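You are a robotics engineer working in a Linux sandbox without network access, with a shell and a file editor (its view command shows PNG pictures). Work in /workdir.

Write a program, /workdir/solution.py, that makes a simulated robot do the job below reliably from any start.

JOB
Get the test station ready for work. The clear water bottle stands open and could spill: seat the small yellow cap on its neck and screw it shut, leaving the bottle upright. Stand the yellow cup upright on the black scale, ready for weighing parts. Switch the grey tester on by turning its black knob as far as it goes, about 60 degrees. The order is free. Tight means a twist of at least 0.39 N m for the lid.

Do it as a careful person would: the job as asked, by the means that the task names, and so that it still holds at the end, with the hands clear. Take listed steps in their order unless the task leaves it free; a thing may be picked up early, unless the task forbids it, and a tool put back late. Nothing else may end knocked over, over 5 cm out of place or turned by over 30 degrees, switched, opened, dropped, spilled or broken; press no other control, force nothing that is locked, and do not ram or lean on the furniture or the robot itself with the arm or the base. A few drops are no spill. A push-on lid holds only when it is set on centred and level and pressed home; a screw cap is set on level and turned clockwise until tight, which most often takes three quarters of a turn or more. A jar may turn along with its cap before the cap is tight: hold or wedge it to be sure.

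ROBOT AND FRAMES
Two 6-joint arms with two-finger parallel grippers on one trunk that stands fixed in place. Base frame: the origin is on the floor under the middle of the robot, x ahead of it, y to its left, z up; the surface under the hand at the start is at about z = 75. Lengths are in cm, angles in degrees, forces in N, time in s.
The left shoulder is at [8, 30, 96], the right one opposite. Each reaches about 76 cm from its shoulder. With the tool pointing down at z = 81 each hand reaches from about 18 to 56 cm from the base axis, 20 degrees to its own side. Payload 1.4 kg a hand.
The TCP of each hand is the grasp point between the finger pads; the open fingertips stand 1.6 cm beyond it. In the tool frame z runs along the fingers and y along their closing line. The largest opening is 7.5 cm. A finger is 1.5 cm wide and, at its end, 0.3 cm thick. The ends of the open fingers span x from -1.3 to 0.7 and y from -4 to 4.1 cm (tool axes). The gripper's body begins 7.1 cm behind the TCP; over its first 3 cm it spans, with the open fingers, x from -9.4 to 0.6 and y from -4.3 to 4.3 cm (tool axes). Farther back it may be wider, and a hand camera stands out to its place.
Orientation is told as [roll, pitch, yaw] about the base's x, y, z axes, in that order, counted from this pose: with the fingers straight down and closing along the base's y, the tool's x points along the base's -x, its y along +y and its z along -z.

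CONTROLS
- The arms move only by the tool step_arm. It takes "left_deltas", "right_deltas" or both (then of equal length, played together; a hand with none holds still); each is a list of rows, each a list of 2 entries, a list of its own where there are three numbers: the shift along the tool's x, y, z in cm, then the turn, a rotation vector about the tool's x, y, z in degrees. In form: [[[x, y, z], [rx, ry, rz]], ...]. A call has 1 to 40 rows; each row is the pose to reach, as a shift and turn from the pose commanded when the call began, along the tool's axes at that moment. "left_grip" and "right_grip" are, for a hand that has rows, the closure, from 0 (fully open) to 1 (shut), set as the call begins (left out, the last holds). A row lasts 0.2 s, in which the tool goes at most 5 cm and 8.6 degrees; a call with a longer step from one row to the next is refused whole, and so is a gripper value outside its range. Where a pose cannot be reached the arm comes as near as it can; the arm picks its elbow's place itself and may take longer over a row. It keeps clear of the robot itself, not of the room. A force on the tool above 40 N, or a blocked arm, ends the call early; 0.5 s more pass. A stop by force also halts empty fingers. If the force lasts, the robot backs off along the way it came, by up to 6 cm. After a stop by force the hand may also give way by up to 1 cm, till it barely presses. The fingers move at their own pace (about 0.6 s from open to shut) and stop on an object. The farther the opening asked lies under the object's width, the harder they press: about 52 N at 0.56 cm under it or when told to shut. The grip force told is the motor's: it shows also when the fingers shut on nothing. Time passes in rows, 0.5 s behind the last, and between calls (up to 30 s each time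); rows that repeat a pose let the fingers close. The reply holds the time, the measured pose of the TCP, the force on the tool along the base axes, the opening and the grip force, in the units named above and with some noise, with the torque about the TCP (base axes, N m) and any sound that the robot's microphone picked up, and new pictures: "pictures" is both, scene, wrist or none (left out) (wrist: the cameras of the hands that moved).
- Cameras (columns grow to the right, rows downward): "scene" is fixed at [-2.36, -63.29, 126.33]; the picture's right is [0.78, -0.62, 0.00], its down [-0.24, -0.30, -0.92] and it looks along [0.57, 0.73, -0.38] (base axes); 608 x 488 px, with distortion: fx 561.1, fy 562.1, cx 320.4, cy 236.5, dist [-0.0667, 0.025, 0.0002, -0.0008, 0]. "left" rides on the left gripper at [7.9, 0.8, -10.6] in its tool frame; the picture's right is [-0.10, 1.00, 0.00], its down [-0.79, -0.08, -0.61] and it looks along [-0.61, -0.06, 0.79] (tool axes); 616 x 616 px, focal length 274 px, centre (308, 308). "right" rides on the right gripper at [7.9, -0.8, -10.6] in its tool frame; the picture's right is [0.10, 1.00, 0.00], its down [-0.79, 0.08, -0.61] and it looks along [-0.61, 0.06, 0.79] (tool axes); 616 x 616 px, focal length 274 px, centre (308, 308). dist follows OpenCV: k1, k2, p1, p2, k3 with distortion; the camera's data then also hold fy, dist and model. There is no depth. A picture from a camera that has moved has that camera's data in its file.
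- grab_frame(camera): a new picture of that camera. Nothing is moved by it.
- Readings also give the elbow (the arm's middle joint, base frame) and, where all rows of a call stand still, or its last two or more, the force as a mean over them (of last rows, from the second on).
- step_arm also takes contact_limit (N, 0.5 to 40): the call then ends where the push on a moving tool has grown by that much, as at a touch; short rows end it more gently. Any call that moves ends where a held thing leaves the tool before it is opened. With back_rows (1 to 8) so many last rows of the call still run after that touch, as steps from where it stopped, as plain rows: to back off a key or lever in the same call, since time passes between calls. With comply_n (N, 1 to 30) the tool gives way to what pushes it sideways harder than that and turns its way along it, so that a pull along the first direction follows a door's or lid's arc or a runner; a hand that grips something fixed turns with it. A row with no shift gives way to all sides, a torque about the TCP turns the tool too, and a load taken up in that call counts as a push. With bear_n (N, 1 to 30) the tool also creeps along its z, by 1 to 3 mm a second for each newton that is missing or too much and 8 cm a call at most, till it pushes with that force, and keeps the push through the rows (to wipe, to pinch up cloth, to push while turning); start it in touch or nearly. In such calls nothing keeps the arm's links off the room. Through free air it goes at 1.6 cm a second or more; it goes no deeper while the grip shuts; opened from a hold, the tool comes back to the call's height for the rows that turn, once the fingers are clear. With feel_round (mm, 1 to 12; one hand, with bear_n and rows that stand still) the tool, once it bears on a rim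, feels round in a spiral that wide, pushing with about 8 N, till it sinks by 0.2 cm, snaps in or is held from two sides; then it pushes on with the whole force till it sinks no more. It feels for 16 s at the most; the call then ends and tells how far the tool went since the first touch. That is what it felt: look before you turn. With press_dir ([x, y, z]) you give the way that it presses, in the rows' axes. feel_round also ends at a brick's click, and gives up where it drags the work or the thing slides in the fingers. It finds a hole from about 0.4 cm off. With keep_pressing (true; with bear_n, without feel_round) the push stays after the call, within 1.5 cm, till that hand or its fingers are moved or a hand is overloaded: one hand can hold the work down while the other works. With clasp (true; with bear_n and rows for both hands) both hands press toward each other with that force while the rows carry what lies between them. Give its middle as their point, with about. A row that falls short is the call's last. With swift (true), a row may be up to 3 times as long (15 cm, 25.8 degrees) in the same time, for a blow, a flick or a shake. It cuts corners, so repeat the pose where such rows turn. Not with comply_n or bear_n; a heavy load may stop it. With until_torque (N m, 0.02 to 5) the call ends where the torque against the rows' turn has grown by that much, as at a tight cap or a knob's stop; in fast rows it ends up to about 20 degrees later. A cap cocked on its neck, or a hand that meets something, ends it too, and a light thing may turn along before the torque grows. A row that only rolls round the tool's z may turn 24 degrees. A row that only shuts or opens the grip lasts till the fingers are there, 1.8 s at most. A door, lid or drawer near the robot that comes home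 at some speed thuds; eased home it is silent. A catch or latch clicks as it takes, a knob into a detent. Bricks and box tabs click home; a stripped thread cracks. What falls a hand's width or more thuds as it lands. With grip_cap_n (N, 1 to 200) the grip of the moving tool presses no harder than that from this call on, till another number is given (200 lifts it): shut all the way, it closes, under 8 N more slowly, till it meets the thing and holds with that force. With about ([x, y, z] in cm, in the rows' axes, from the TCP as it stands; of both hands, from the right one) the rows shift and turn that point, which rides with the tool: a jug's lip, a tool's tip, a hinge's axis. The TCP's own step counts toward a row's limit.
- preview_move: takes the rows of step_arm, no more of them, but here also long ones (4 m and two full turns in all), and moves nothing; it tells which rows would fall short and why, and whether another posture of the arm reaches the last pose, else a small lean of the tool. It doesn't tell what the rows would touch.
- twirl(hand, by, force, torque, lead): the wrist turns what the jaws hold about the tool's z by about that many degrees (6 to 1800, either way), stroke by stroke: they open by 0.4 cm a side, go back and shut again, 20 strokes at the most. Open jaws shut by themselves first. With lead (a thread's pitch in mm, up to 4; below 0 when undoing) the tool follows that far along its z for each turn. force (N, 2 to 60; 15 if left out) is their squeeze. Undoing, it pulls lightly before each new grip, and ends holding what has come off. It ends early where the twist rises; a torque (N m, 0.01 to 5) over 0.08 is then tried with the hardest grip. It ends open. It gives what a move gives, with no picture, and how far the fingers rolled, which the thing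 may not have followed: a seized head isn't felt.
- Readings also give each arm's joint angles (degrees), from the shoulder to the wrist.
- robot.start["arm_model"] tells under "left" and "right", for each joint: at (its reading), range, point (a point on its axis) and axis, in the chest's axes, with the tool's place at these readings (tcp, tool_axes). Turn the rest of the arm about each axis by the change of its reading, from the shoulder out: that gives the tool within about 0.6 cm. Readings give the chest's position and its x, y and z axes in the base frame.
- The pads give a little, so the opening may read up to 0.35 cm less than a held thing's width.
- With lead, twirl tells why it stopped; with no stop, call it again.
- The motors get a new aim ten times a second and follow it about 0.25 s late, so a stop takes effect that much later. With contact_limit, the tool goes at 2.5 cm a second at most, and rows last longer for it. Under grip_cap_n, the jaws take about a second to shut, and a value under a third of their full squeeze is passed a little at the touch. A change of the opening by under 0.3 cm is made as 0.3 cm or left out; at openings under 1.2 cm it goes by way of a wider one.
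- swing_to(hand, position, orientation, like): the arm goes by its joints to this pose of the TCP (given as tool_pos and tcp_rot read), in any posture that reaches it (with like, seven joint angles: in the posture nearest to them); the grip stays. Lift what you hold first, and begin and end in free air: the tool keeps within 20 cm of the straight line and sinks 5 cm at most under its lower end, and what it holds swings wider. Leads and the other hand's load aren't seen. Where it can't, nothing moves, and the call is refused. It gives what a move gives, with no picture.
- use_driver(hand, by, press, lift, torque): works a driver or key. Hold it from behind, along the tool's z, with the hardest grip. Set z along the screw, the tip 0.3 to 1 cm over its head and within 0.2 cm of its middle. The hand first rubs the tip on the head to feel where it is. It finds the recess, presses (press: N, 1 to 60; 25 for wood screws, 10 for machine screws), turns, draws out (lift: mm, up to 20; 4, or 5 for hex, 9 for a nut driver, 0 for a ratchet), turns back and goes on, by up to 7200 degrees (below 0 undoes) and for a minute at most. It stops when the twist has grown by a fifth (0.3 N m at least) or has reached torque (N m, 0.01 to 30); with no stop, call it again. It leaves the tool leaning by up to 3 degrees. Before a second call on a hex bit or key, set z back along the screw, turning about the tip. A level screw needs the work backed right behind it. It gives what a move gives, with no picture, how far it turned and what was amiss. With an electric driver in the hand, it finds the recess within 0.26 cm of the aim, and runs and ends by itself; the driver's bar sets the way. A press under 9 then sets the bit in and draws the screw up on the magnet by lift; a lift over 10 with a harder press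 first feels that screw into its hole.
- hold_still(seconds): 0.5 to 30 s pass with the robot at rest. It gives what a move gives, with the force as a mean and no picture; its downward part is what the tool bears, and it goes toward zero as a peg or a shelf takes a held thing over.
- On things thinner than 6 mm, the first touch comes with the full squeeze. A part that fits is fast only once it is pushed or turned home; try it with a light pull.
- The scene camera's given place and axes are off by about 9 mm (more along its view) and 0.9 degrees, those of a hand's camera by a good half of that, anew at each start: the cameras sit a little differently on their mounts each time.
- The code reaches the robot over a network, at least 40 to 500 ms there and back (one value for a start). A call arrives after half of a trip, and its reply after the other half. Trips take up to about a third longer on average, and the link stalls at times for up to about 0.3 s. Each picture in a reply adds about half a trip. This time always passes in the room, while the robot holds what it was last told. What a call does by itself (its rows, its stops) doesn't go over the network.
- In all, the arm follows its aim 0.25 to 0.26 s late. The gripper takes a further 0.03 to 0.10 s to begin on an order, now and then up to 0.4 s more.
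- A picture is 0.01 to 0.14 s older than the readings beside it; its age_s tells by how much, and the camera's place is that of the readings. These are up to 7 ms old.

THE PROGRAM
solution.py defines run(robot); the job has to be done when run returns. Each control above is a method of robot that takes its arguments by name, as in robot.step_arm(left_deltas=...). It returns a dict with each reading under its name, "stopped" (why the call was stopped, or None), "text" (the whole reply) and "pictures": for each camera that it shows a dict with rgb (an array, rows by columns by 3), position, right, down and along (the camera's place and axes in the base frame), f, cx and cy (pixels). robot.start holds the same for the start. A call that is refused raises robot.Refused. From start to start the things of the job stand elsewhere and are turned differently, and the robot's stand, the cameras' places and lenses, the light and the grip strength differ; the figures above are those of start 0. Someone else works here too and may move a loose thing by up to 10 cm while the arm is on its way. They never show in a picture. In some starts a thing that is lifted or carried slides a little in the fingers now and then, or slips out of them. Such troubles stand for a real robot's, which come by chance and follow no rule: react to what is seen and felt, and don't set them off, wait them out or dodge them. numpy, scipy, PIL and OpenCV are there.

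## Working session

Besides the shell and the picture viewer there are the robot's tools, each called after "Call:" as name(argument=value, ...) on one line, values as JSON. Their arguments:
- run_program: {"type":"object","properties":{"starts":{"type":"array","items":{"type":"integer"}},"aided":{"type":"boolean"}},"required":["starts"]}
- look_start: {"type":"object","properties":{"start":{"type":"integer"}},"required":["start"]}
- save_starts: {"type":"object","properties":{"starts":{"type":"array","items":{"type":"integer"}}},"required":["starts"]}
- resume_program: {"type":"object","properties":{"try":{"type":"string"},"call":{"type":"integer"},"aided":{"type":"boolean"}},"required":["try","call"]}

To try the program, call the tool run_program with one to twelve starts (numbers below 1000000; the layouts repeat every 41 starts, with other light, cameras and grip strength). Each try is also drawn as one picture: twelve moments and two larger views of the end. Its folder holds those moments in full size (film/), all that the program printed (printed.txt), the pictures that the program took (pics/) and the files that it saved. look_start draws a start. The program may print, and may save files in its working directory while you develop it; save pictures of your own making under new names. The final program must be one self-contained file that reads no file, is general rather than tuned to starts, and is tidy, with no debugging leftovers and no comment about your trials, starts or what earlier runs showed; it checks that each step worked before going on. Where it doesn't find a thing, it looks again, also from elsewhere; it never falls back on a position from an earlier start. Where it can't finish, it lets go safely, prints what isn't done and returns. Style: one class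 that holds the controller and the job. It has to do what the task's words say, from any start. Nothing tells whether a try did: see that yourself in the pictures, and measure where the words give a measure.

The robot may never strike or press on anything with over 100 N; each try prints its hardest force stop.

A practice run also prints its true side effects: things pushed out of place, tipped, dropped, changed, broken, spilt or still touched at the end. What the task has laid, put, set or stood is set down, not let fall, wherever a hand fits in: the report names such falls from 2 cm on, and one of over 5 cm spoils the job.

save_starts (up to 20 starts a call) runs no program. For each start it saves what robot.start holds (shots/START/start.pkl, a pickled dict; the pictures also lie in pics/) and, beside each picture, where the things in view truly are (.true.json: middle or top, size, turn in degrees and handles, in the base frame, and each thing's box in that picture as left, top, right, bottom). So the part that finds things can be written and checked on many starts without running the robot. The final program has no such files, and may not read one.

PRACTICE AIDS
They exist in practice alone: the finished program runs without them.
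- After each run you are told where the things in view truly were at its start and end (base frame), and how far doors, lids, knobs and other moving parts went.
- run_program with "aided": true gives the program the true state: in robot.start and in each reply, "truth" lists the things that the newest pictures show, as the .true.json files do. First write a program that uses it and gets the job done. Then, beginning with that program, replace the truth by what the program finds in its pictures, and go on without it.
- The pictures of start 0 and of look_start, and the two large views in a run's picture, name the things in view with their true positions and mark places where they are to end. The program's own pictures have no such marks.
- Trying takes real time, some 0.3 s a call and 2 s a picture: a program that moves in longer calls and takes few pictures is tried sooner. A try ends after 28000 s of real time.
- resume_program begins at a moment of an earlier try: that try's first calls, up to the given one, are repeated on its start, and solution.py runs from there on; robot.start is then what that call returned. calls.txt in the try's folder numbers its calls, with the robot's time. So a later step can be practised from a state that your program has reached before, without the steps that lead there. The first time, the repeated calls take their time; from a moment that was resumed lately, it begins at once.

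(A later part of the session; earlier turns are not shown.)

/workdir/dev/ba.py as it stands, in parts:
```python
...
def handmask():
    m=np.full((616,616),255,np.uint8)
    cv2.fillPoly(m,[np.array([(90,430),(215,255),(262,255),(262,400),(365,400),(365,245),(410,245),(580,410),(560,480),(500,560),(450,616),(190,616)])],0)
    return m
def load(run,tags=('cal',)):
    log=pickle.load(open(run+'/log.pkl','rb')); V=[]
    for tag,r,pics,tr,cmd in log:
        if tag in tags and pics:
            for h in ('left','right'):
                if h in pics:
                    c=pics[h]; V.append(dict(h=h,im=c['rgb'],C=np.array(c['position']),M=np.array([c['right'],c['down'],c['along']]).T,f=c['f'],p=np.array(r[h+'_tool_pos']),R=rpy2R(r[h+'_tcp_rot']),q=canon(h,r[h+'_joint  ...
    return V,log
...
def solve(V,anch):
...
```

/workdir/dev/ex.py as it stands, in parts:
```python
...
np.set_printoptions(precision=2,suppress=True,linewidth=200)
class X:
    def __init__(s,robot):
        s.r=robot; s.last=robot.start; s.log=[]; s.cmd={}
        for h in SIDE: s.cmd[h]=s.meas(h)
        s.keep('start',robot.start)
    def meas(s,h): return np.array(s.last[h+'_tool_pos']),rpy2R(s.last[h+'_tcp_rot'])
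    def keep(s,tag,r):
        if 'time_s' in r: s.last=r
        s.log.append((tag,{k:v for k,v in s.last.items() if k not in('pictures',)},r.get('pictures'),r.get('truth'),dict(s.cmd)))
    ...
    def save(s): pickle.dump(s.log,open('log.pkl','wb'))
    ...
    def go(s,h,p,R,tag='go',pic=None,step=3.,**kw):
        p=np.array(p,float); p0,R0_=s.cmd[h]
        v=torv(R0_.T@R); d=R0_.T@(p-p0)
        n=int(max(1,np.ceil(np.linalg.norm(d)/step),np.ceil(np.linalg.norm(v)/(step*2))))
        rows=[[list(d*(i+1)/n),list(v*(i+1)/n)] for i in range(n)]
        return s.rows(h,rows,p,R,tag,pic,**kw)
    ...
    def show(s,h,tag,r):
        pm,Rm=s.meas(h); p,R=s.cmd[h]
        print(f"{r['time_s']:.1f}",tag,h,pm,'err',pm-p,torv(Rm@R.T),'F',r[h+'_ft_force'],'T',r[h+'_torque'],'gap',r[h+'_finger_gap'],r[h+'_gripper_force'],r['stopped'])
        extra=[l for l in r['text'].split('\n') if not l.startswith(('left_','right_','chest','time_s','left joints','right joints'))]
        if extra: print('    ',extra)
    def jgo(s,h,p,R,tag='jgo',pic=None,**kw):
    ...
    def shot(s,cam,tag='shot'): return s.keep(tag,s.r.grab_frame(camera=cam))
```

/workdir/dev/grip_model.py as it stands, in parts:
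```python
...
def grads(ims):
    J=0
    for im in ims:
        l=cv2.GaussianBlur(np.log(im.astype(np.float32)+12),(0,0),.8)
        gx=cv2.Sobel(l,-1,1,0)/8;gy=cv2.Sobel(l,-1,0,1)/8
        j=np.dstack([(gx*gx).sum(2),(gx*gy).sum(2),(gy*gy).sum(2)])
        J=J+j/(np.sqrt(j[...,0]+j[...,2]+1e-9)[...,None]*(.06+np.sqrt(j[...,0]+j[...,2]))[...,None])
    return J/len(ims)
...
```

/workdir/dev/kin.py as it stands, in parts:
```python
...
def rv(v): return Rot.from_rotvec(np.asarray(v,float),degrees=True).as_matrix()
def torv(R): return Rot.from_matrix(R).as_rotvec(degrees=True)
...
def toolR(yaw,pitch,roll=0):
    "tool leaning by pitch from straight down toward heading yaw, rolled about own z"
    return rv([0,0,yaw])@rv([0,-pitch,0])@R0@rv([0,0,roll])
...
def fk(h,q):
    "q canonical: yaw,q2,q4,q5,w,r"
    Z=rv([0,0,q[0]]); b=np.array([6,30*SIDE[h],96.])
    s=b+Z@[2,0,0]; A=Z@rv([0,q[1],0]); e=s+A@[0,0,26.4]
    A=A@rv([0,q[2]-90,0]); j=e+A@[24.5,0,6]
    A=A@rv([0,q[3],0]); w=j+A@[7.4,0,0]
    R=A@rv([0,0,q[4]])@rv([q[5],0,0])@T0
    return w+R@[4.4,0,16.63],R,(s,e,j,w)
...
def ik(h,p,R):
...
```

View /workdir/pics/m1.png

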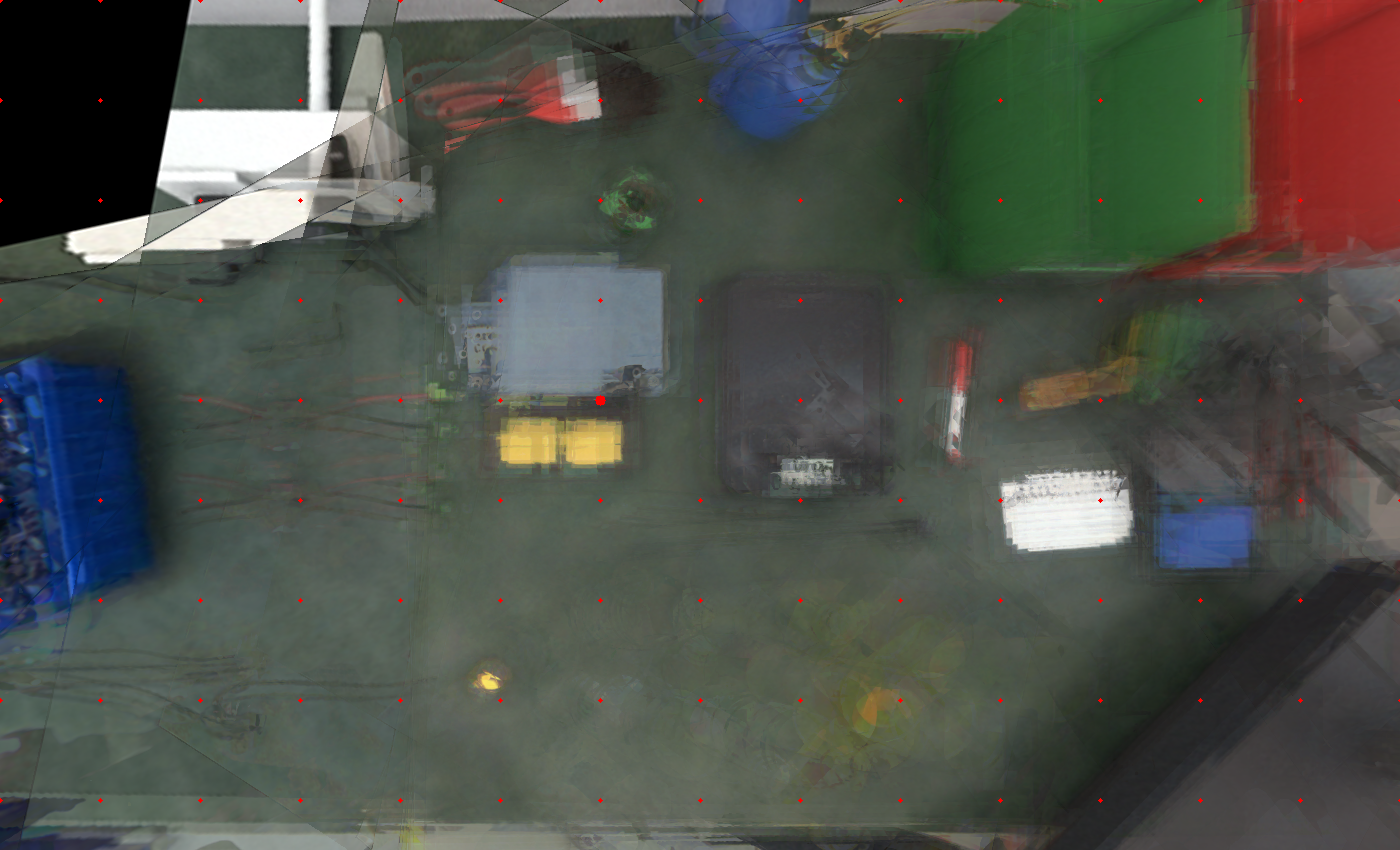

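```bash
cd /workdir; cat > dev/ba2.py <<'E'
import pickle,cv2,numpy as np,sys
sys.path.insert(0,'/workdir/dev')
from kin import *
import ba, grip_model as gm
from scipy.optimize import least_squares
from scipy.ndimage import map_coordinates
np.set_printoptions(precision=2,suppress=True,linewidth=200)
SG=gm.C0+(np.load('/workdir/dev/gripS.npy')-gm.C0)*1.035
def mount(V,h):
    ims=[v['im'] if h=='left' else v['im'][:,::-1] for v in V if v['h']==h]
    x,tg,n,ok,e=gm.fit(gm.grads(ims),SG)
    C=gm.C0+x[3:];M=rv(x[:3])@gm.M0
    if h=='right': F=np.diag([1,-1,1.]);C=F@C;M=F@M@np.diag([-1,1,1.])
    print('mount',h,x,ok.mean()); return C,M
PAR=dict(pf=-6.3,pb=-1.9,a0=-2.1,a1=3.4,b0=4.3,b1=9.9,pz=.7,y0=-3.2,y1=11.,z0=.8,z1=7.2,px=0.,kr=1.2,lx0=-9.6,lx1=-6.6,ly0=-2.7,ly1=2.7,tx=12.,tz=7.5,ty0=-3.5,ty1=11.3)
def seg(a,b,n): 
    a=np.array(a,float);b=np.array(b,float);t=np.linspace(.12,.88,n)[:,None];return np.stack([a+t*(b-a),a+(t+.01)*(b-a)],1)
def quad(P,n): return np.vstack([seg(P[i],P[(i+1)%4],n) for i in range(4)])
def model(p,T):
    k=T['tester power knob'];a=np.array(k['axis']);a/=np.linalg.norm(a);B=np.array([a,[-a[1],a[0],0],[0,0,1]]).T;o=np.array(k['pivot'])*[1,1,0]+[0,0,75]
    out=[]
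    for y0,y1 in((p['a0'],p['a1']),(p['b0'],p['b1'])): out.append((o+quad([(p['pf'],y0,p['pz']),(p['pb'],y0,p['pz']),(p['pb'],y1,p['pz']),(p['pf'],y1,p['pz'])],5)@B.T,0))
    out.append((o+quad([(p['px'],p['y0'],p['z0']),(p['px'],p['y0'],p['z1']),(p['px'],p['y1'],p['z1']),(p['px'],p['y1'],p['z0'])],8)@B.T,2))
    t=np.radians(np.r_[np.linspace(-25,25,5),np.linspace(155,205,5),np.linspace(215,250,3),np.linspace(100,140,3)])[:,None]+[0,-.01]
    out.append((o+np.stack([t*0-.15,p['kr']*np.cos(t),4+p['kr']*np.sin(t)],-1)@B.T,3))
    o2=np.array(T['bench scale']['centre'])+[0,0,.9]
    out.append((o2+quad([(p['lx0'],p['ly0'],0),(p['lx1'],p['ly0'],0),(p['lx1'],p['ly1'],0),(p['lx0'],p['ly1'],0)],4)@B.T,1))
    c=T['batch card'];out.append((np.array(c['centre'])+[0,0,.02]+quad([(-6.35,-3.8,0),(6.35,-3.8,0),(6.35,3.8,0),(-6.35,3.8,0)],5)@rv([0,0,c['yaw']]).T,1))
    return np.vstack([a for a,b in out]),np.concatenate([[b]*len(a) for a,b in out]),np.concatenate([[i]*len(a) for i,(a,b) in enumerate(out)])
def chans(im):
    f=cv2.GaussianBlur(im.astype('f4'),(0,0),.6);l=f.sum(2)/3
    return [(f[...,:2].min(2)-f[...,2])/100,l/100,(f[...,0]-f[...,2])/50+l/200,l/100]
def pr(v,P,x):
    D=rv(x[:3]);d=(P-(v['pt']+x[3:]+D@(v['Ct']-v['pt'])))@(D@v['Mt']);return d[...,:2]/np.maximum(d[...,2:],.1)*274.5+307.5
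def measure(v,P,ch,w):
    px=pr(v,P,v['x']);t=px[:,1]-px[:,0];t/=np.linalg.norm(t,axis=1)[:,None]+1e-9;n=t[:,::-1]*[1,-1];px=px[:,0]
    o=np.arange(-w-1,w+1.1,.25);q=px[:,None]+o[None,:,None]*n[:,None];prof=np.zeros(q.shape[:2])
    for c in range(4): prof[ch==c]=map_coordinates(v['ch'][c],[q[ch==c,:,1],q[ch==c,:,0]],order=1)
    r=(prof[:,8:]-prof[:,:-8]);o=o[4:-4]
    r=np.where(ch[:,None]==2,r*np.sign((v['Ct']-P[:,0]).mean(0)@v['ax'])*-1,r);r=np.where(ch[:,None]==3,abs(r),r)
    r=np.maximum(r*SGN,0) if 0 else np.where(ch[:,None]==3,r,np.maximum(SGN*r,0))
    top=r.max(1,keepdims=True);k=r.argmax(1);wt=np.maximum(r-.7*top,0)*(abs(o[None]-o[k][:,None])<2);off=(wt*o).sum(1)/(wt.sum(1)+1e-9)
    ip=px.round().astype(int).clip(0,615)
    ok=(top[:,0]>.15)&(px.min(1)>3)&(px.max(1)<612)&(ba.handmask()[ip[:,1],ip[:,0]]>0 if not v.get('close') else True)&(abs(off)<w-.3)
    if (v['Ct']-P[ch==2,0].mean(0))@v['ax']>-8: ok&=ch<2
    v['tg']=px+off[:,None]*n;v['n']=n;v['ok']=ok
SGN=1
def err(v,P,x): return ((pr(v,P[:,0],x)-v['tg'])*v['n']).sum(1)*v['ok']
def prep(run,tags):
    V,log=ba.load(run,tags);T={}
    for l in log:
        for t in l[3] or []: T.setdefault(t['name'],t)
    mt={h:mount(V,h) for h in set(v['h'] for v in V)}
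    for v in V:
        v['T']=T;v['ax']=np.array(T['tester power knob']['axis']);v['mt']=mt[v['h']];v['ch']=chans(v['im']);v['x']=np.zeros(6)
        v['Ct']=v['p']+v['R']@v['mt'][0];v['Mt']=v['R']@v['mt'][1];v['pt']=v['p']
    return V
def coarse(v,P,ch):
    px=pr(v,P,np.zeros(6));t=px[:,1]-px[:,0];t/=np.linalg.norm(t,axis=1)[:,None]+1e-9;n=t[:,::-1]*[1,-1]
    use=(ch<2)&(px[:,0].min(1)>0)&(px[:,0].max(1)<616);rng=np.random.default_rng(0);best=np.zeros(6)
    for sg,bl in((1,4),(.5,3),(.25,2),(.1,1.2)):
        G=[cv2.GaussianBlur(c,(0,0),bl) for c in v['ch'][:2]];X=best+rng.normal(size=(5000,6))*[3,3,3,.6,.6,.6]*sg;X[0]=best
        D=Rot.from_rotvec(X[:,:3],degrees=True).as_matrix();d=np.einsum('npi,nij->npj',P[None,use,0]-(v['pt']+X[:,3:]+D@(v['Ct']-v['pt']))[:,None],D@v['Mt']);q=d[...,:2]/d[...,2:]*274.5+307.5
        sc=0
        for c in(0,1):
            m=ch[use]==c;a=q[:,m]+n[use][m]*bl;b=q[:,m]-n[use][m]*bl
            sc=sc+np.clip(SGN*(map_coordinates(G[c],[a[...,1],a[...,0]],order=0)-map_coordinates(G[c],[b[...,1],b[...,0]],order=0)),-1,.5).sum(1)
        best=X[sc.argmax()]
    v['x']=best
def draw(v,P):
    im=cv2.resize(v['im'][...,::-1],None,fx=2,fy=2)
    for q,o in zip(pr(v,P[:,0],v['x']),v['ok']): cv2.circle(im,tuple((2*q+.5).round().astype(int).clip(-9,2000)),2,(0,0,255) if o else (255,0,0),-1)
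    return im
if __name__=='__main__':
    V=prep('runs/006_start10',('jgo',))[:6]
    for v in V: v['close']=1
    V+=prep('runs/007_start2',('cal',))+prep('runs/007_start19',('cal',))
    for v in V:
        P,ch,g=model(PAR,v['T']);coarse(v,P,ch)
    names=list(PAR);p0=np.array([PAR[k] for k in names]);p=p0.copy()
    for w in (10,8,6,5,4,3,2,2):
        for v in V:
            P,ch,g=model(dict(zip(names,p)),v['T']);measure(v,P,ch,w*(1 if v.get('close') else .7)+.5)
        def res(z):
            pp=dict(zip(names,z[:len(p)]));X=z[len(p):].reshape(-1,6);c={}
            for v in V:
                if id(v['T']) not in c: c[id(v['T'])]=model(pp,v['T'])[0]
            return np.concatenate([err(v,c[id(v['T'])],x) for v,x in zip(V,X)]+[(z[:len(p)]-p0)*1,(X*[.05,.05,.05,.3,.3,.3]).ravel()])
        import scipy.sparse as sp
        N=len(P);Sp=sp.vstack([sp.hstack([np.ones((N*len(V),len(p))),sp.kron(sp.eye(len(V)),np.ones((N,6)))]),sp.eye(len(p)+6*len(V))])
        from scipy.optimize._numdiff import approx_derivative,group_columns
        z=np.r_[p,np.ravel([v['x'] for v in V])];Sp=Sp.tocsc();gr=group_columns(Sp)
        for it in range(6):
            e=res(z);J=approx_derivative(res,z,method='2-point',abs_step=1e-5,sparsity=(Sp,gr));W=1/(1+(e/(w/5))**2);W[N*len(V):]=1
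            z=z-np.linalg.solve((J.T@sp.diags(W)@J).toarray(),J.T@(W*e))
        p=z[:len(p)]
        for v,x in zip(V,z[len(p):].reshape(-1,6)): v['x']=x
    print({k:round(float(a),2) for k,a in zip(names,p)})
    for v in V:
        P,ch,g=model(dict(zip(names,p)),v['T']);e=err(v,P,v['x']);good=v['ok']&(abs(e)<1)
        v['cnt']=np.bincount(g[good],minlength=6);print(v['h'][0],v['q'].round(0),'rot',v['x'][:3],'shift',v['x'][3:],v['cnt'],np.median(abs(e[v['ok']])).round(2) if v['ok'].any() else 0);v['dr']=draw(v,P)
    cv2.imwrite('pics/m1.png',cv2.resize(np.vstack([np.hstack([V[i]['dr'] for i in r]) for r in ((1,4),(10,23))]),None,fx=.6,fy=.6,interpolation=cv2.INTER_AREA))
    pickle.dump([{k:a for k,a in v.items() if k not in('ch','dr')} for v in V],open('dev/ba2.pkl','wb'))
E
export OMP_NUM_THREADS=1; time python3 dev/ba2.py
```

```text
mount left [-0.31  0.36 -0.36  0.06 -0.35  0.03] 0.9516129032258065
mount right [-0.2   0.35 -0.03 -0.01 -0.57 -0.73] 0.9758064516129032
mount left [ 0.22  0.52 -0.09  0.85  0.32 -1.03] 0.9435483870967742
mount right [-0.13 -0.35  0.25 -0.43  0.08  0.92] 0.9596774193548387
mount left [ 0.43 -0.06 -0.34 -0.54 -0.37  0.01] 0.967741935483871
{'pf': -6.84, 'pb': -2.43, 'a0': -1.86, 'a1': 3.74, 'b0': 4.71, 'b1': 10.34, 'pz': 0.84, 'y0': -3.38, 'y1': 11.84, 'z0': 0.91, 'z1': 7.24, 'px': 0.03, 'kr': 1.17, 'lx0': -9.95, 'lx1': -7.46, 'ly0': -3.16, 'ly1': 2.96, 'tx': 12.0, 'tz': 7.5, 'ty0': -3.5, 'ty1': 11.3}
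l [-2. 34. 67. 60. -2.  7.] rot [ 1.04 -0.34  1.97] shift [-0.16 -0.03  0.65] [20 20 27 13 16  0] 0.09
l [-10.  48.  65.  37.  -0.  -0.] rot [ 0.37 -0.75  1.85] shift [-0.28 -0.18  0.4 ] [20 20 31 12 13  0] 0.16
l [-14.  51.  75.  14.   8. -10.] rot [-0.39 -0.75  1.65] shift [-0.31 -0.13  0.42] [20 19 30  9  0  0] 0.2
l [-14.  56.  67.  17.   8. -10.] rot [-0.39 -0.79  1.4 ] shift [-0.37 -0.42  0.37] [19 20 30  9  0  0] 0.22
l [-10.  69.  29.  52. -10.  17.] rot [ 0.54 -0.79  1.63] shift [-0.38 -0.32  0.25] [20 13 32 10 16  0] 0.21
l [-10.  58.  70.   4.   2. -39.] rot [-0.38 -0.54  1.53] shift [-0.33 -0.32  0.26] [19 15 23  8  0  0] 0.14
l [ -6.  10.  76.  71. -10.  22.] rot [ 0.14 -4.7   3.15] shift [-0.13 -0.92  2.1 ] [16 20 20  2 16  8] 0.17
l [-34.  36.  42.  72.   2.  56.] rot [-2.88 -4.27  3.61] shift [-1.25 -1.66  1.51] [20 20 32 15 16 12] 0.15
l [-25.  38.  40.  73.  -2. -55.] rot [-2.52 -4.43  2.87] shift [-0.42 -0.94  1.72] [20 20 30 13 10  0] 0.22
l [-23.  37.  68.  16.  -6. -86.] rot [-3.8  -3.92  2.12] shift [-1.52 -0.29  2.7 ] [20 20 26 12  0  0] 0.15
l [-23.  27.  55.  73. -17.  32.] rot [-0.83 -4.01  3.73] shift [-0.57 -1.64  1.71] [20 20 32 14 16 20] 0.19
l [-30.  26.  57.  72.  14. -26.] rot [-3.19 -5.    2.98] shift [-0.25 -1.25  1.66] [20 20 31 16 16  0] 0.16
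l [-9.  9. 77. 69.  4. -8.] rot [-0.42 -5.57  3.29] shift [-0.06 -1.01  2.11] [15 20 19  8 10  0] 0.22
r [  7.   9.  77.  69.   5. -12.] rot [ 0.45 -3.8  -1.74] shift [-0.24  0.07  0.76] [19 13 28 10 16  0] 0.11
r [25. 37. 37. 75. -2.  4.] rot [ 1.76 -3.5  -1.85] shift [-0.46  0.63  1.09] [20 20 30 12  8  0] 0.08
r [20. 29. 55. 67. -0. 60.] rot [ 1.19 -3.6  -1.77] shift [-0.3   0.5   1.15] [20 20 31 12 16  0] 0.09
r [ 30.  30.  53.  68.  -5. -51.] rot [ 2.  -3.4 -1.9] shift [-0.73  0.69  1.14] [20 20 29 11 11  0] 0.1
r [34. 27. 68. 86. -0. 84.] rot [ 1.85 -4.32 -1.2 ] shift [-0.06  0.31  0.19] [ 0 10  0  0 16 11] 0.1
r [21. 42. 41. 52. -0.  1.] rot [ 1.48 -3.53 -1.83] shift [-1.11  0.76  1.44] [20 20 30 11  0  0] 0.12
r [ 8. 26. 87.  8. 10. 84.] rot [ 0.79 -3.53 -1.83] shift [-1.27  0.32  2.04] [20 20 30 10  0  0] 0.14
r [ 18.  20.  65.  69.  15. -28.] rot [ 0.52 -3.39 -2.02] shift [-0.44  0.36  1.04] [20 20 28 11 16  0] 0.1
r [ 24.  20.  64.  70. -16.  31.] rot [ 1.7  -3.96 -1.87] shift [-0.34  0.6   1.23] [20 20 30 12 16  0] 0.07
r [ 9. 40. 58. 57. -0. -1.] rot [-0.04 -3.7  -1.77] shift [-0.39  0.33  1.08] [16  8  3  0 16  0] 0.08
r [16. 53. 57. 30. -4.  4.] rot [ 1.   -3.65 -2.08] shift [-0.76  0.39  1.26] [20 20 20 12  0  0] 0.19
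r [11. 46. 64. 50. -1.  2.] rot [-0.09 -3.75 -1.58] shift [-0.31  0.53  0.89] [ 0  0 11  9 16  0] 0.12
l [ -6.  10.  76.  71. -10.  22.] rot [-0.6   0.97  0.7 ] shift [-0.38 -1.02  1.31] [ 0 11 16 14 16 13] 0.22
l [-34.  36.  43.  71.   2.  56.] rot [-0.52  1.44  0.54] shift [-0.62 -0.43 -0.06] [17 11 32 15 16  2] 0.18
l [-25.  37.  41.  72.  -2. -55.] rot [-1.05  1.43 -0.29] shift [-0.05  0.07  0.5 ] [20 20 29 15 11  0] 0.2
l [-23.  37.  68.  15.  -6. -86.] rot [-0.92  0.92 -1.11] shift [-0.41  0.48  0.11] [20 20 24 12  0  0] 0.2
l [-23.  27.  56.  74. -17.  32.] rot [-0.37  1.35  0.98] shift [-0.49 -0.51  0.5 ] [11 12 27 14 16 20] 0.23
l [-30.  26.  57.  72.  14. -27.] rot [-0.74  1.73  0.33] shift [-0.03 -0.3   0.48] [20 16 24 16 16  0] 0.19
l [-9. 10. 77. 69.  4. -8.] rot [-0.88  1.07  0.06] shift [ 0.11 -0.48  1.28] [ 8  0 14 14 16  0] 0.21
r [  7.   9.  77.  69.   5. -12.] rot [0.66 1.93 0.81] shift [-0.2  -0.11 -0.26] [20 20 29 10 16  0] 0.11
r [25. 38. 36. 76. -2.  4.] rot [-0.33  2.38  0.68] shift [-0.09 -0.52 -0.14] [20 20 30 12 11  0] 0.08
r [20. 29. 55. 67. -0. 60.] rot [-0.33  2.38  0.83] shift [-0.15 -0.41 -0.24] [20 20 31 13 16  0] 0.09
r [ 30.  30.  53.  68.  -5. -51.] rot [-0.9   2.35  0.63] shift [-0.12 -0.34 -0.28] [20 20 28 11 16  0] 0.12
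r [34. 27. 68. 86. -0. 84.] rot [-0.06  1.72  0.47] shift [ 0.05 -1.12 -0.16] [ 0 12  0  0 10 10] 0.12
r [21. 42. 41. 52. -1.  1.] rot [-0.94  2.24  0.78] shift [-0.38 -0.08 -0.31] [20 20 29 11  0  0] 0.14
r [ 8. 26. 87.  9. 10. 83.] rot [-0.69  1.98  0.66] shift [-0.3  -0.02 -0.52] [20 20 30 11  0  0] 0.14
r [ 18.  20.  66.  69.  15. -28.] rot [-0.3   2.16  0.49] shift [-0.25 -0.35 -0.09] [20 20 27 10 16  0] 0.11
r [ 24.  20.  64.  70. -16.  30.] rot [-0.24  2.52  0.6 ] shift [-0.16 -0.48 -0.08] [20 17 10  7 16  0] 0.08
r [ 9. 40. 57. 58. -0. -1.] rot [-0.41  2.51  0.75] shift [-0.25 -0.11  0.15] [ 1  0  0  0 16  0] 0.04
r [16. 52. 57. 30. -4.  4.] rot [-0.6   2.37  0.87] shift [-0.22 -0.48 -0.35] [20 15 14 12  0  0] 0.2
r [12. 46. 64. 51. -1.  2.] rot [-0.22  2.29  0.8 ] shift [-0.25 -0.17 -0.02] [ 0  0 11 10 16  0] 0.11
real	0m58.148s
user	0m52.259s
sys	0m6.344s
```

View /workdir/pics/m1.png

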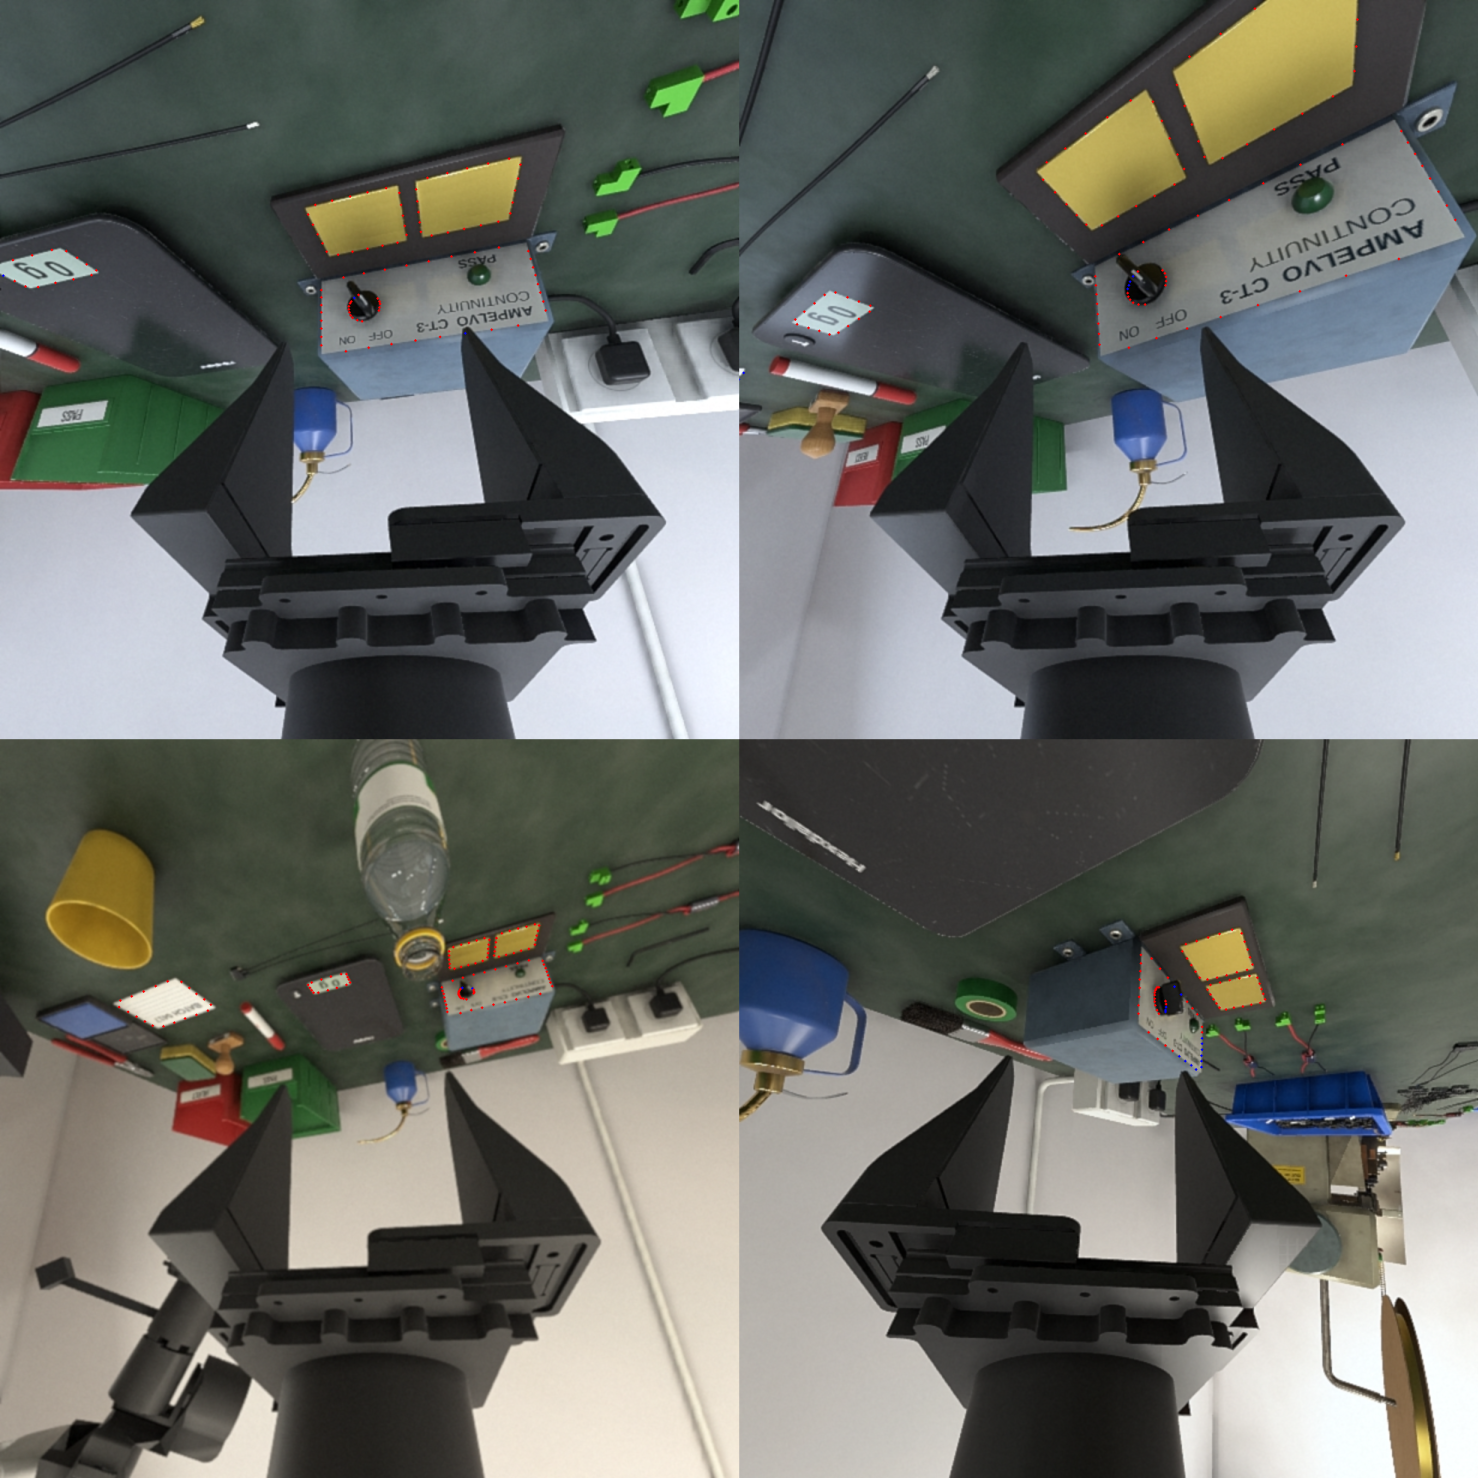

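```bash
cd /workdir; cat > dev/errfit.py <<'E'
import pickle,numpy as np,sys
sys.path.insert(0,'/workdir/dev')
from kin import *
from scipy.optimize import least_squares
np.set_printoptions(precision=2,suppress=True,linewidth=200)
V=pickle.load(open('dev/ba2.pkl','rb'))
G=[V[:6],V[6:13],V[13:25],V[25:32],V[32:]]
def torque(h,q):
    def U(q):
        p,R,(s,e,j,w)=fk(h,q); return 1.3*(s[2]+e[2])/2+1.0*(e[2]+j[2])/2+.45*j[2]+.45*w[2]+.7*(w+R@[0.5,0,8])[2]
    return np.array([-(U(q+np.eye(6)[i]*.01)-U(q))/np.radians(.01)*.0981 for i in range(6)])
for v in V:
    v['q']=ik(v['h'],v['p'],v['R']) if ik(v['h'],v['p'],v['R']) is not None else v['q']; v['tau']=torque(v['h'],v['q'])
    p,R=v['p']+v['x'][3:],rv(v['x'][:3])@v['R']
    dq=least_squares(lambda d:np.r_[fk(v['h'],v['q']+d)[0]-p,torv(fk(v['h'],v['q']+d)[1]@R.T)],np.zeros(6)).x; v['dq']=dq
for g in G:
    g=[v for v in g if v['cnt'][:3].sum()>50]
    def res(z):
        o=[]
        for v in g:
            p,R,_=fk(v['h'],v['q']+z[:6]); o.append(np.r_[(p-v['p']-v['x'][3:])*3,torv(R@(rv(v['x'][:3])@v['R']).T)])
        return np.ravel(o)
    z=least_squares(res,np.zeros(6)).x; print('offsets',z); 
    for v,e in zip(g,res(z).reshape(-1,6)): print('  ',v['q'].round(0),'res',e[:3]/3,e[3:],'dq',v['dq'],'tau',v['tau'][1:])
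E
python3 dev/errfit.py
```

```text
offsets [-0.63 -1.14  1.38 -0.57  1.56 -1.79]
   [-2. 33. 67. 60. -2.  7.] res [-0.16 -0.14 -0.44] [-0.19  0.   -0.39] dq [-0.53 -0.65 -0.4   0.71  1.84 -2.  ] tau [10.26  5.62  0.43  0.02 -0.  ]
   [-10.  48.  65.  37.  -0.  -0.] res [-0.   -0.06 -0.06] [-0.01  0.31 -0.15] dq [-0.6  -1.49  1.97 -1.12  1.68 -1.85] tau [12.05  5.8   0.67  0.    0.  ]
   [-14.  51.  75.  14.   8. -10.] res [ 0.01 -0.12  0.  ] [0.29 0.13 0.08] dq [-0.41 -1.37  1.9  -1.08  1.18 -1.72] tau [12.24  5.67  0.86 -0.06  0.  ]
   [-14.  56.  67.  17.   8. -10.] res [0.11 0.14 0.08] [0.3  0.17 0.33] dq [-0.69 -1.47  2.28 -1.4   1.2  -1.74] tau [12.75  5.74  0.85 -0.06  0.  ]
   [-10.  70.  29.  53.  -9.  17.] res [0.23 0.01 0.16] [-0.08  0.63  0.05] dq [-0.74 -4.24  8.   -4.7   1.77 -1.75] tau [13.7   5.82  0.64  0.07 -0.  ]
   [-10.  58.  70.   5.   2. -39.] res [0.14 0.01 0.2 ] [0.03 0.18 0.2 ] dq [-0.63 -1.3   2.33 -1.56  1.42 -1.65] tau [12.86  5.76  1.01  0.    0.02]
offsets [-2.14 -3.65  2.61 -3.57  2.61 -4.47]
   [ -6.  10.  76.  71. -10.  22.] res [-0.05  0.02 -0.95] [-0.19  0.74 -0.19] dq [-2.35 -3.49  0.38 -2.23  3.06 -4.67] tau [ 6.87  5.47  0.52  0.08 -0.  ]
   [-34.  36.  42.  72.   2.  56.] res [0.47 0.6  0.69] [-0.01  0.38 -0.59] dq [-3.34 -5.15  6.92 -6.57  3.82 -5.81] tau [10.3   5.36  0.66 -0.04 -0.01]
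   [-25.  38.  40.  73.  -2. -55.] res [ 0.17 -0.41  0.54] [0.38 0.44 0.16] dq [-1.68 -6.76  9.34 -7.74  2.14 -4.03] tau [10.47  5.33  0.67  0.04  0.01]
   [-23.  37.  68.  15.  -6. -86.] res [ 0.58 -1.07  0.57] [-0.42  1.16  0.06] dq [-1.36 -6.4   8.73 -7.74  2.22 -3.32] tau [11.42  6.39  1.19  0.05  0.03]
   [-23.  27.  55.  73. -17.  32.] res [ 0.02  0.6  -0.08] [-0.24  0.76 -0.87] dq [-3.28 -3.83  2.91 -4.62  4.09 -5.98] tau [ 9.16  5.37  0.55  0.13 -0.  ]
   [-30.  26.  57.  71.  14. -26.] res [-0.04  0.05  0.18] [ 0.45 -0.1  -0.07] dq [-2.01 -3.82  3.31 -4.2   2.2  -4.64] tau [ 9.05  5.42  0.57 -0.11 -0.  ]
   [-9.  9. 77. 69.  4. -8.] res [ 0.05  0.06 -0.86] [-0.14  0.57 -0.28] dq [-2.43 -3.58  0.66 -2.17  3.11 -4.85] tau [ 6.85  5.51  0.55 -0.03 -0.  ]
offsets [ 1.16 -4.17  4.92 -4.22 -1.74  2.42]
   [  7.   9.  77.  69.   5. -12.] res [-0.24  0.27 -0.44] [-0.47  0.48 -0.05] dq [ 0.39 -3.94  3.8  -3.84 -0.99  1.89] tau [ 6.82  5.5   0.55 -0.04  0.  ]
   [25. 37. 37. 75. -2.  4.] res [ 0.16 -0.04  0.3 ] [-0.37  0.17  0.03] dq [ 1.21 -5.84  8.55 -6.48 -1.57  2.63] tau [10.29  5.19  0.68  0.02 -0.  ]
   [20. 29. 55. 67. -0. 59.] res [-0.05 -0.03  0.04] [-0.18  0.22 -0.04] dq [ 1.14 -4.38  5.45 -4.82 -1.63  2.42] tau [ 9.62  5.55  0.66 -0.02 -0.01]
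   [ 30.  30.  53.  67.  -5. -51.] res [ 0.11 -0.37  0.09] [-0.29  0.1   0.09] dq [ 1.62 -4.21  5.25 -4.68 -1.87  2.99] tau [9.67 5.52 0.67 0.06 0.01]
   [21. 43. 41. 52. -0.  1.] res [ 0.67 -0.03  0.38] [0.33 0.44 0.08] dq [ 1.66 -7.23 11.08 -7.61 -2.48  2.45] tau [11.51  5.82  0.95  0.   -0.  ]
   [ 8. 26. 87.  8. 10. 84.] res [ 0.21  0.23 -0.34] [0.86 0.65 0.33] dq [ 1.17 -5.08  5.53 -4.33 -2.48  1.73] tau [ 9.93  6.3   1.17 -0.07 -0.03]
   [ 18.  20.  65.  69.  15. -28.] res [-0.13 -0.03 -0.36] [-0.06  0.51  0.3 ] dq [ 1.22 -4.17  4.22 -4.09 -2.01  2.69] tau [ 8.38  5.49  0.56 -0.12 -0.  ]
   [ 25.  20.  64.  70. -16.  31.] res [-0.06 -0.25 -0.41] [-0.37 -0.03  0.16] dq [ 1.34 -3.47  2.98 -2.96 -1.6   2.91] tau [ 8.3   5.46  0.56  0.12 -0.  ]
   [16. 53. 57. 30. -4.  4.] res [0.53 0.48 0.7 ] [0.35 0.22 0.29] dq [ 0.98 -5.8   9.5  -7.3  -2.1   2.23] tau [12.74  6.04  0.87  0.02 -0.  ]
offsets [ 0.38  0.31 -1.19  1.45 -1.65 -0.49]
   [-34.  36.  43.  71.   2.  56.] res [0.3  0.44 0.12] [-0.56 -0.04 -0.55] dq [-0.55  0.85 -1.89  1.97 -0.55 -1.57] tau [10.31  5.38  0.68 -0.04 -0.01]
   [-25.  37.  41.  72.  -2. -55.] res [-0.28 -0.09 -0.2 ] [-0.23 -0.19  0.28] dq [ 0.63  2.6  -5.84  4.11 -1.79  0.04] tau [10.43  5.35  0.68  0.04  0.01]
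   [-23.  37.  68.  15.  -6. -86.] res [ 0.3  -0.48  0.12] [0.01 0.13 0.3 ] dq [ 0.84 -0.88  1.08  0.3  -2.29 -0.07] tau [11.43  6.39  1.2   0.04  0.03]
   [-30.  25.  57.  71.  14. -27.] res [-0.27  0.22 -0.3 ] [-0.51 -0.5  -0.23] dq [ 0.19  2.78 -5.87  4.4  -1.3  -0.79] tau [ 9.04  5.42  0.57 -0.11 -0.  ]
offsets [-0.45  1.07 -1.67  2.5   0.92 -0.83]
   [  7.   9.  77.  69.   5. -12.] res [-0.15 -0.01  0.25] [-0.37 -0.07 -0.13] dq [-0.66  1.28 -1.3   1.98  1.4  -1.01] tau [ 6.79  5.5   0.55 -0.04  0.  ]
   [25. 38. 36. 76. -2.  4.] res [-0.31  0.14 -0.21] [-0.11 -0.47  0.05] dq [-0.89  4.42 -8.39  6.25  1.36 -1.04] tau [10.32  5.17  0.67  0.01 -0.  ]
   [20. 29. 55. 67. -0. 60.] res [-0.22  0.12 -0.04] [ 0.07 -0.45 -0.11] dq [-0.75  2.32 -3.87  3.9   1.18 -1.16] tau [ 9.63  5.56  0.66 -0.02 -0.01]
   [ 30.  30.  53.  68.  -5. -51.] res [-0.12  0.03 -0.06] [ 0.27 -0.44  0.08] dq [-0.54  2.27 -3.9   4.05  0.9  -0.85] tau [9.66 5.51 0.67 0.06 0.01]
   [21. 42. 41. 52. -1.  1.] res [ 0.09 -0.29 -0.23] [ 0.35 -0.42 -0.  ] dq [-0.04  2.83 -5.67  5.26  0.5  -0.65] tau [11.48  5.82  0.95  0.    0.  ]
   [ 8. 26. 87.  9. 10. 83.] res [ 0.32 -0.19 -0.06] [ 0.26 -0.27  0.1 ] dq [-0.08  0.49 -1.24  2.94  0.4  -0.76] tau [ 9.94  6.29  1.16 -0.07 -0.03]
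   [ 18.  20.  66.  69.  15. -28.] res [-0.06  0.13 -0.01] [ 0.28 -0.4   0.16] dq [-0.59  1.69 -2.7   3.38  0.77 -0.87] tau [ 8.4   5.5   0.56 -0.12 -0.  ]
```

```bash
cd /workdir; cat >> dev/errfit.py <<'E'
print('=========')
def run(name,sig):
    sig=np.array(sig,float);on=sig>0;print(name)
    for g in G:
        g=[v for v in g if v['cnt'][:3].sum()>50 and v['cnt'][4]+v.get('close',0)>0] if 0 else [v for v in g if v['cnt'][:3].sum()>50]
        def res(y):
            z=np.zeros(len(sig));z[on]=y;o=[]
            for v in g:
                p,R,_=fk(v['h'],v['q']+z[:6]+np.r_[0,z[18:21]*(v['tau'][1:4]-[10,5.6,.7]),0,0]); p=p+R@z[6:9];R=R@rv(z[9:12]);b=np.array([6,30*SIDE[v['h']],96]);p=b+rv(z[15:18])@(p-b)+z[12:15];R=rv(z[15:18])@R
                o.append(np.r_[(p-v['p']-v['x'][3:])*3,torv(R@(rv(v['x'][:3])@v['R']).T)])
            return np.r_[np.ravel(o),y/sig[on]*.2]
        y=least_squares(res,np.zeros(on.sum())).x;e=res(y)[:-len(y)].reshape(-1,6);print('  ',len(g),'pos %.2f rot %.2f'%(np.sqrt((e[:,:3]**2).mean())/3,np.sqrt((e[:,3:]**2).mean())),y)
Z=[0]*3
run('joint',[3]*6+Z*5)
run('joint+toolT',[3]*6+[1]*3+Z*4)
run('joint+toolTR',[3]*6+[1]*3+[3]*3+Z*3)
run('joint+baseT',[3]*6+Z*2+[1]*3+Z*2)
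run('joint+flex',[3]*6+Z*4+[.5,.5,3])
run('joint+baseT+flex',[3]*6+Z*2+[1]*3+Z+[.5,.5,3])
run('all',[3]*6+[1]*3+[3]*3+[1]*3+[1]*3+[.5,.5,3])
E
python3 dev/errfit.py | sed -n '/=====/,$p'
```

```text
=========
joint
   6 pos 0.16 rot 0.25 [-0.63 -1.14  1.37 -0.57  1.56 -1.78]
   7 pos 0.51 rot 0.49 [-2.14 -3.63  2.59 -3.55  2.61 -4.46]
   9 pos 0.32 rot 0.34 [ 1.16 -4.16  4.89 -4.2  -1.73  2.42]
   4 pos 0.28 rot 0.35 [ 0.38  0.29 -1.17  1.44 -1.65 -0.49]
   7 pos 0.17 rot 0.28 [-0.45  1.07 -1.66  2.49  0.92 -0.83]
joint+toolT
   6 pos 0.10 rot 0.21 [-0.68  0.21 -0.29 -0.4   1.57 -1.85  0.21  0.12 -0.57]
   7 pos 0.37 rot 0.51 [-2.3  -3.68  5.19 -6.04  2.87 -4.62 -0.54 -0.05 -1.15]
   9 pos 0.24 rot 0.29 [ 0.91 -2.73  4.57 -5.4  -1.63  2.21  0.21  0.18 -1.1 ]
   4 pos 0.07 rot 0.29 [ 0.22  0.35 -0.04  0.49 -1.42 -0.55 -0.44 -0.19 -0.59]
   7 pos 0.17 rot 0.25 [-0.36  1.03 -1.43  2.35  0.86 -0.73 -0.1  -0.07 -0.09]
joint+toolTR
   6 pos 0.09 rot 0.23 [-0.74  0.25 -0.49  0.04  1.59 -0.92  0.14  0.09 -0.52  0.01 -0.32 -0.99]
   7 pos 0.35 rot 0.55 [-2.3  -3.51  4.86 -5.68  2.85 -2.38 -0.55 -0.2  -1.13  0.04 -0.37 -2.24]
   9 pos 0.23 rot 0.30 [ 0.91 -2.53  4.18 -4.93 -1.58  1.2   0.17  0.25 -1.08 -0.01 -0.44  1.02]
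   4 pos 0.07 rot 0.17 [ 0.16  0.07  0.45  0.08 -1.21 -0.37 -0.43 -0.2  -0.56  0.    0.51 -0.23]
   7 pos 0.15 rot 0.28 [-0.35  0.85 -1.1   2.    0.77 -0.39 -0.08 -0.09 -0.09 -0.09  0.37 -0.32]
joint+baseT
   6 pos 0.09 rot 0.20 [-0.74  1.2  -1.09 -0.64  1.6  -1.88 -0.75  0.26  0.77]
   7 pos 0.26 rot 0.36 [ 0.45  2.79 -2.68 -5.21  1.25 -2.51 -3.62 -0.6   1.62]
   9 pos 0.12 rot 0.23 [ 0.64  0.17  0.84 -4.85 -1.5   2.   -2.04 -0.27  0.94]
   4 pos 0.13 rot 0.29 [ 0.55  5.46 -3.27 -1.4  -1.64 -0.37 -2.04  0.86  2.79]
   7 pos 0.10 rot 0.23 [ 0.23 -0.47  1.87  0.8   0.6  -0.26  0.7  -0.33  0.6 ]
joint+flex
   6 pos 0.10 rot 0.30 [-0.62 -1.71  1.61 -0.79  1.55 -1.79  0.18  0.12  0.38]
   7 pos 0.38 rot 0.66 [-2.14 -4.14  3.73 -4.33  2.6  -4.5   0.38 -1.04  2.71]
   9 pos 0.23 rot 0.42 [ 1.17 -4.53  5.58 -4.73 -1.78  2.43  0.25 -0.84  2.16]
   4 pos 0.25 rot 0.43 [ 0.38  0.47 -1.56  1.67 -1.63 -0.48 -0.12  0.1   1.44]
   7 pos 0.15 rot 0.27 [-0.46  1.16 -1.97  2.71  0.93 -0.84 -0.14 -0.01  0.88]
joint+baseT+flex
   6 pos 0.07 rot 0.23 [-0.92  0.33 -0.54 -0.5   1.7  -2.02 -0.55  0.38  0.46  0.09 -0.3   0.28]
   7 pos 0.24 rot 0.42 [ 0.46  2.26 -2.44 -4.87  1.26 -2.49 -3.42 -0.7   1.41  0.02 -0.61  2.18]
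   9 pos 0.11 rot 0.23 [ 0.64 -0.07  1.24 -5.01 -1.51  2.   -1.96 -0.25  0.96  0.03 -0.45  0.99]
   4 pos 0.12 rot 0.24 [ 0.33  6.78 -4.37 -1.45 -1.5  -0.57 -2.34  1.22  3.23 -0.17  0.42 -1.1 ]
   7 pos 0.08 rot 0.22 [ 0.2  -0.58  1.99  0.78  0.6  -0.29  0.72 -0.29  0.59 -0.02 -0.45  1.1 ]
all
   6 pos 0.06 rot 0.17 [-1.07  0.31 -1.34 -0.05  0.62 -1.17 -0.02  0.37 -0.12 -0.73 -0.15 -1.43 -0.57  0.45  0.41  0.74  0.45 -0.12  0.04 -0.21 -1.06]
   7 pos 0.09 rot 0.23 [-0.26 -1.48 -1.15 -4.27  0.78 -1.98 -0.54 -0.05 -0.3   0.18  0.52 -1.95 -2.28 -0.04  0.1   1.97  0.8  -0.03  0.02 -0.45  1.08]
   9 pos 0.11 rot 0.22 [ 0.57 -0.82  1.05 -5.07 -1.59  1.02  0.06  0.09  0.02 -0.08  0.03  0.96 -2.05 -0.26  1.1  -0.3   0.94  0.06  0.01 -0.41  1.07]
   4 pos 0.05 rot 0.13 [ 0.07  0.86 -0.44 -0.53 -1.65 -0.58 -0.38 -0.18 -0.43 -0.02  0.44 -0.45 -0.47  0.61  0.86  0.9   0.42  0.01  0.    0.13 -0.72]
   7 pos 0.08 rot 0.22 [ 0.33 -1.14  2.16  1.11  0.42 -0.07 -0.06  0.01 -0.3  -0.17 -0.1  -0.07  1.07 -0.26  0.14 -0.07  0.13  0.04  0.   -0.64  1.18]
```

```bash
cd /workdir; python3 - <<'E'
import re
s=open('dev/ex.py').read()
s=s.replace("        print(f\"{r['time_s']","        say(f\"{r['time_s']").replace("if extra: print(","if extra: say(").replace("class X:","def say(*a):\n    with open('log.txt','a') as f: print(*a,file=f)\nclass X:")
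open('dev/ex.py','w').write(s)
E
cat > solution.py <<'E'
import sys; sys.path.insert(0,'/workdir/dev')
from ex import *
def run(robot):
    x=X(robot)
    L='left'; R='right'
    x.go(L,[40,30,97],toolR(0,0)); x.go(R,[40,-30,97],toolR(0,0))
    x.jgo(L,[42,25,106],toolR(0,25)); x.jgo(R,[42,-25,106],toolR(0,25))
    x.jgo(L,[28,16,108],toolR(0,15,0))
    x.jgo(R,[30,2,115],toolR(88,85,0),pic='wrist')
    x.jgo(R,[42,-25,106],toolR(0,25))
    x.jgo(L,[42,25,106],toolR(0,25))
    x.jgo(L,[50.5,9.5,101],toolR(-25,35),tag='cal',pic='wrist')
    x.jgo(L,[46,11.5,99],toolR(-25,55),tag='cal',pic='wrist')
    x.jgo(L,[45,18,99],toolR(-25,55))
    x.jgo(L,[42,16,87],toolR(-35,55),tag='cal',pic='wrist')
    x.jgo(L,[45,22,92],toolR(-10,45))
    x.jgo(L,[61,21,80],toolR(-10,40),tag='cal',pic='wrist')
    x.jgo(L,[45,25,96],toolR(-10,30))
    x.jgo(R,[33,-10,94],toolR(35,15),tag='cal',pic='wrist')
    x.jgo(R,[42,-22,94],toolR(20,30))
    x.jgo(R,[37,-16,86],toolR(110,45),tag='cal',pic='wrist')
    x.jgo(R,[42,-22,96],toolR(20,30))
    x.jgo(R,[64,-10,90],toolR(0,60,80),tag='cal',pic='wrist')
    x.jgo(R,[70.5,-6,81],toolR(-20,65,80),tag='cal',pic='wrist')
    x.shot('scene')
    x.save()
E
```

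```text
(no output)
```

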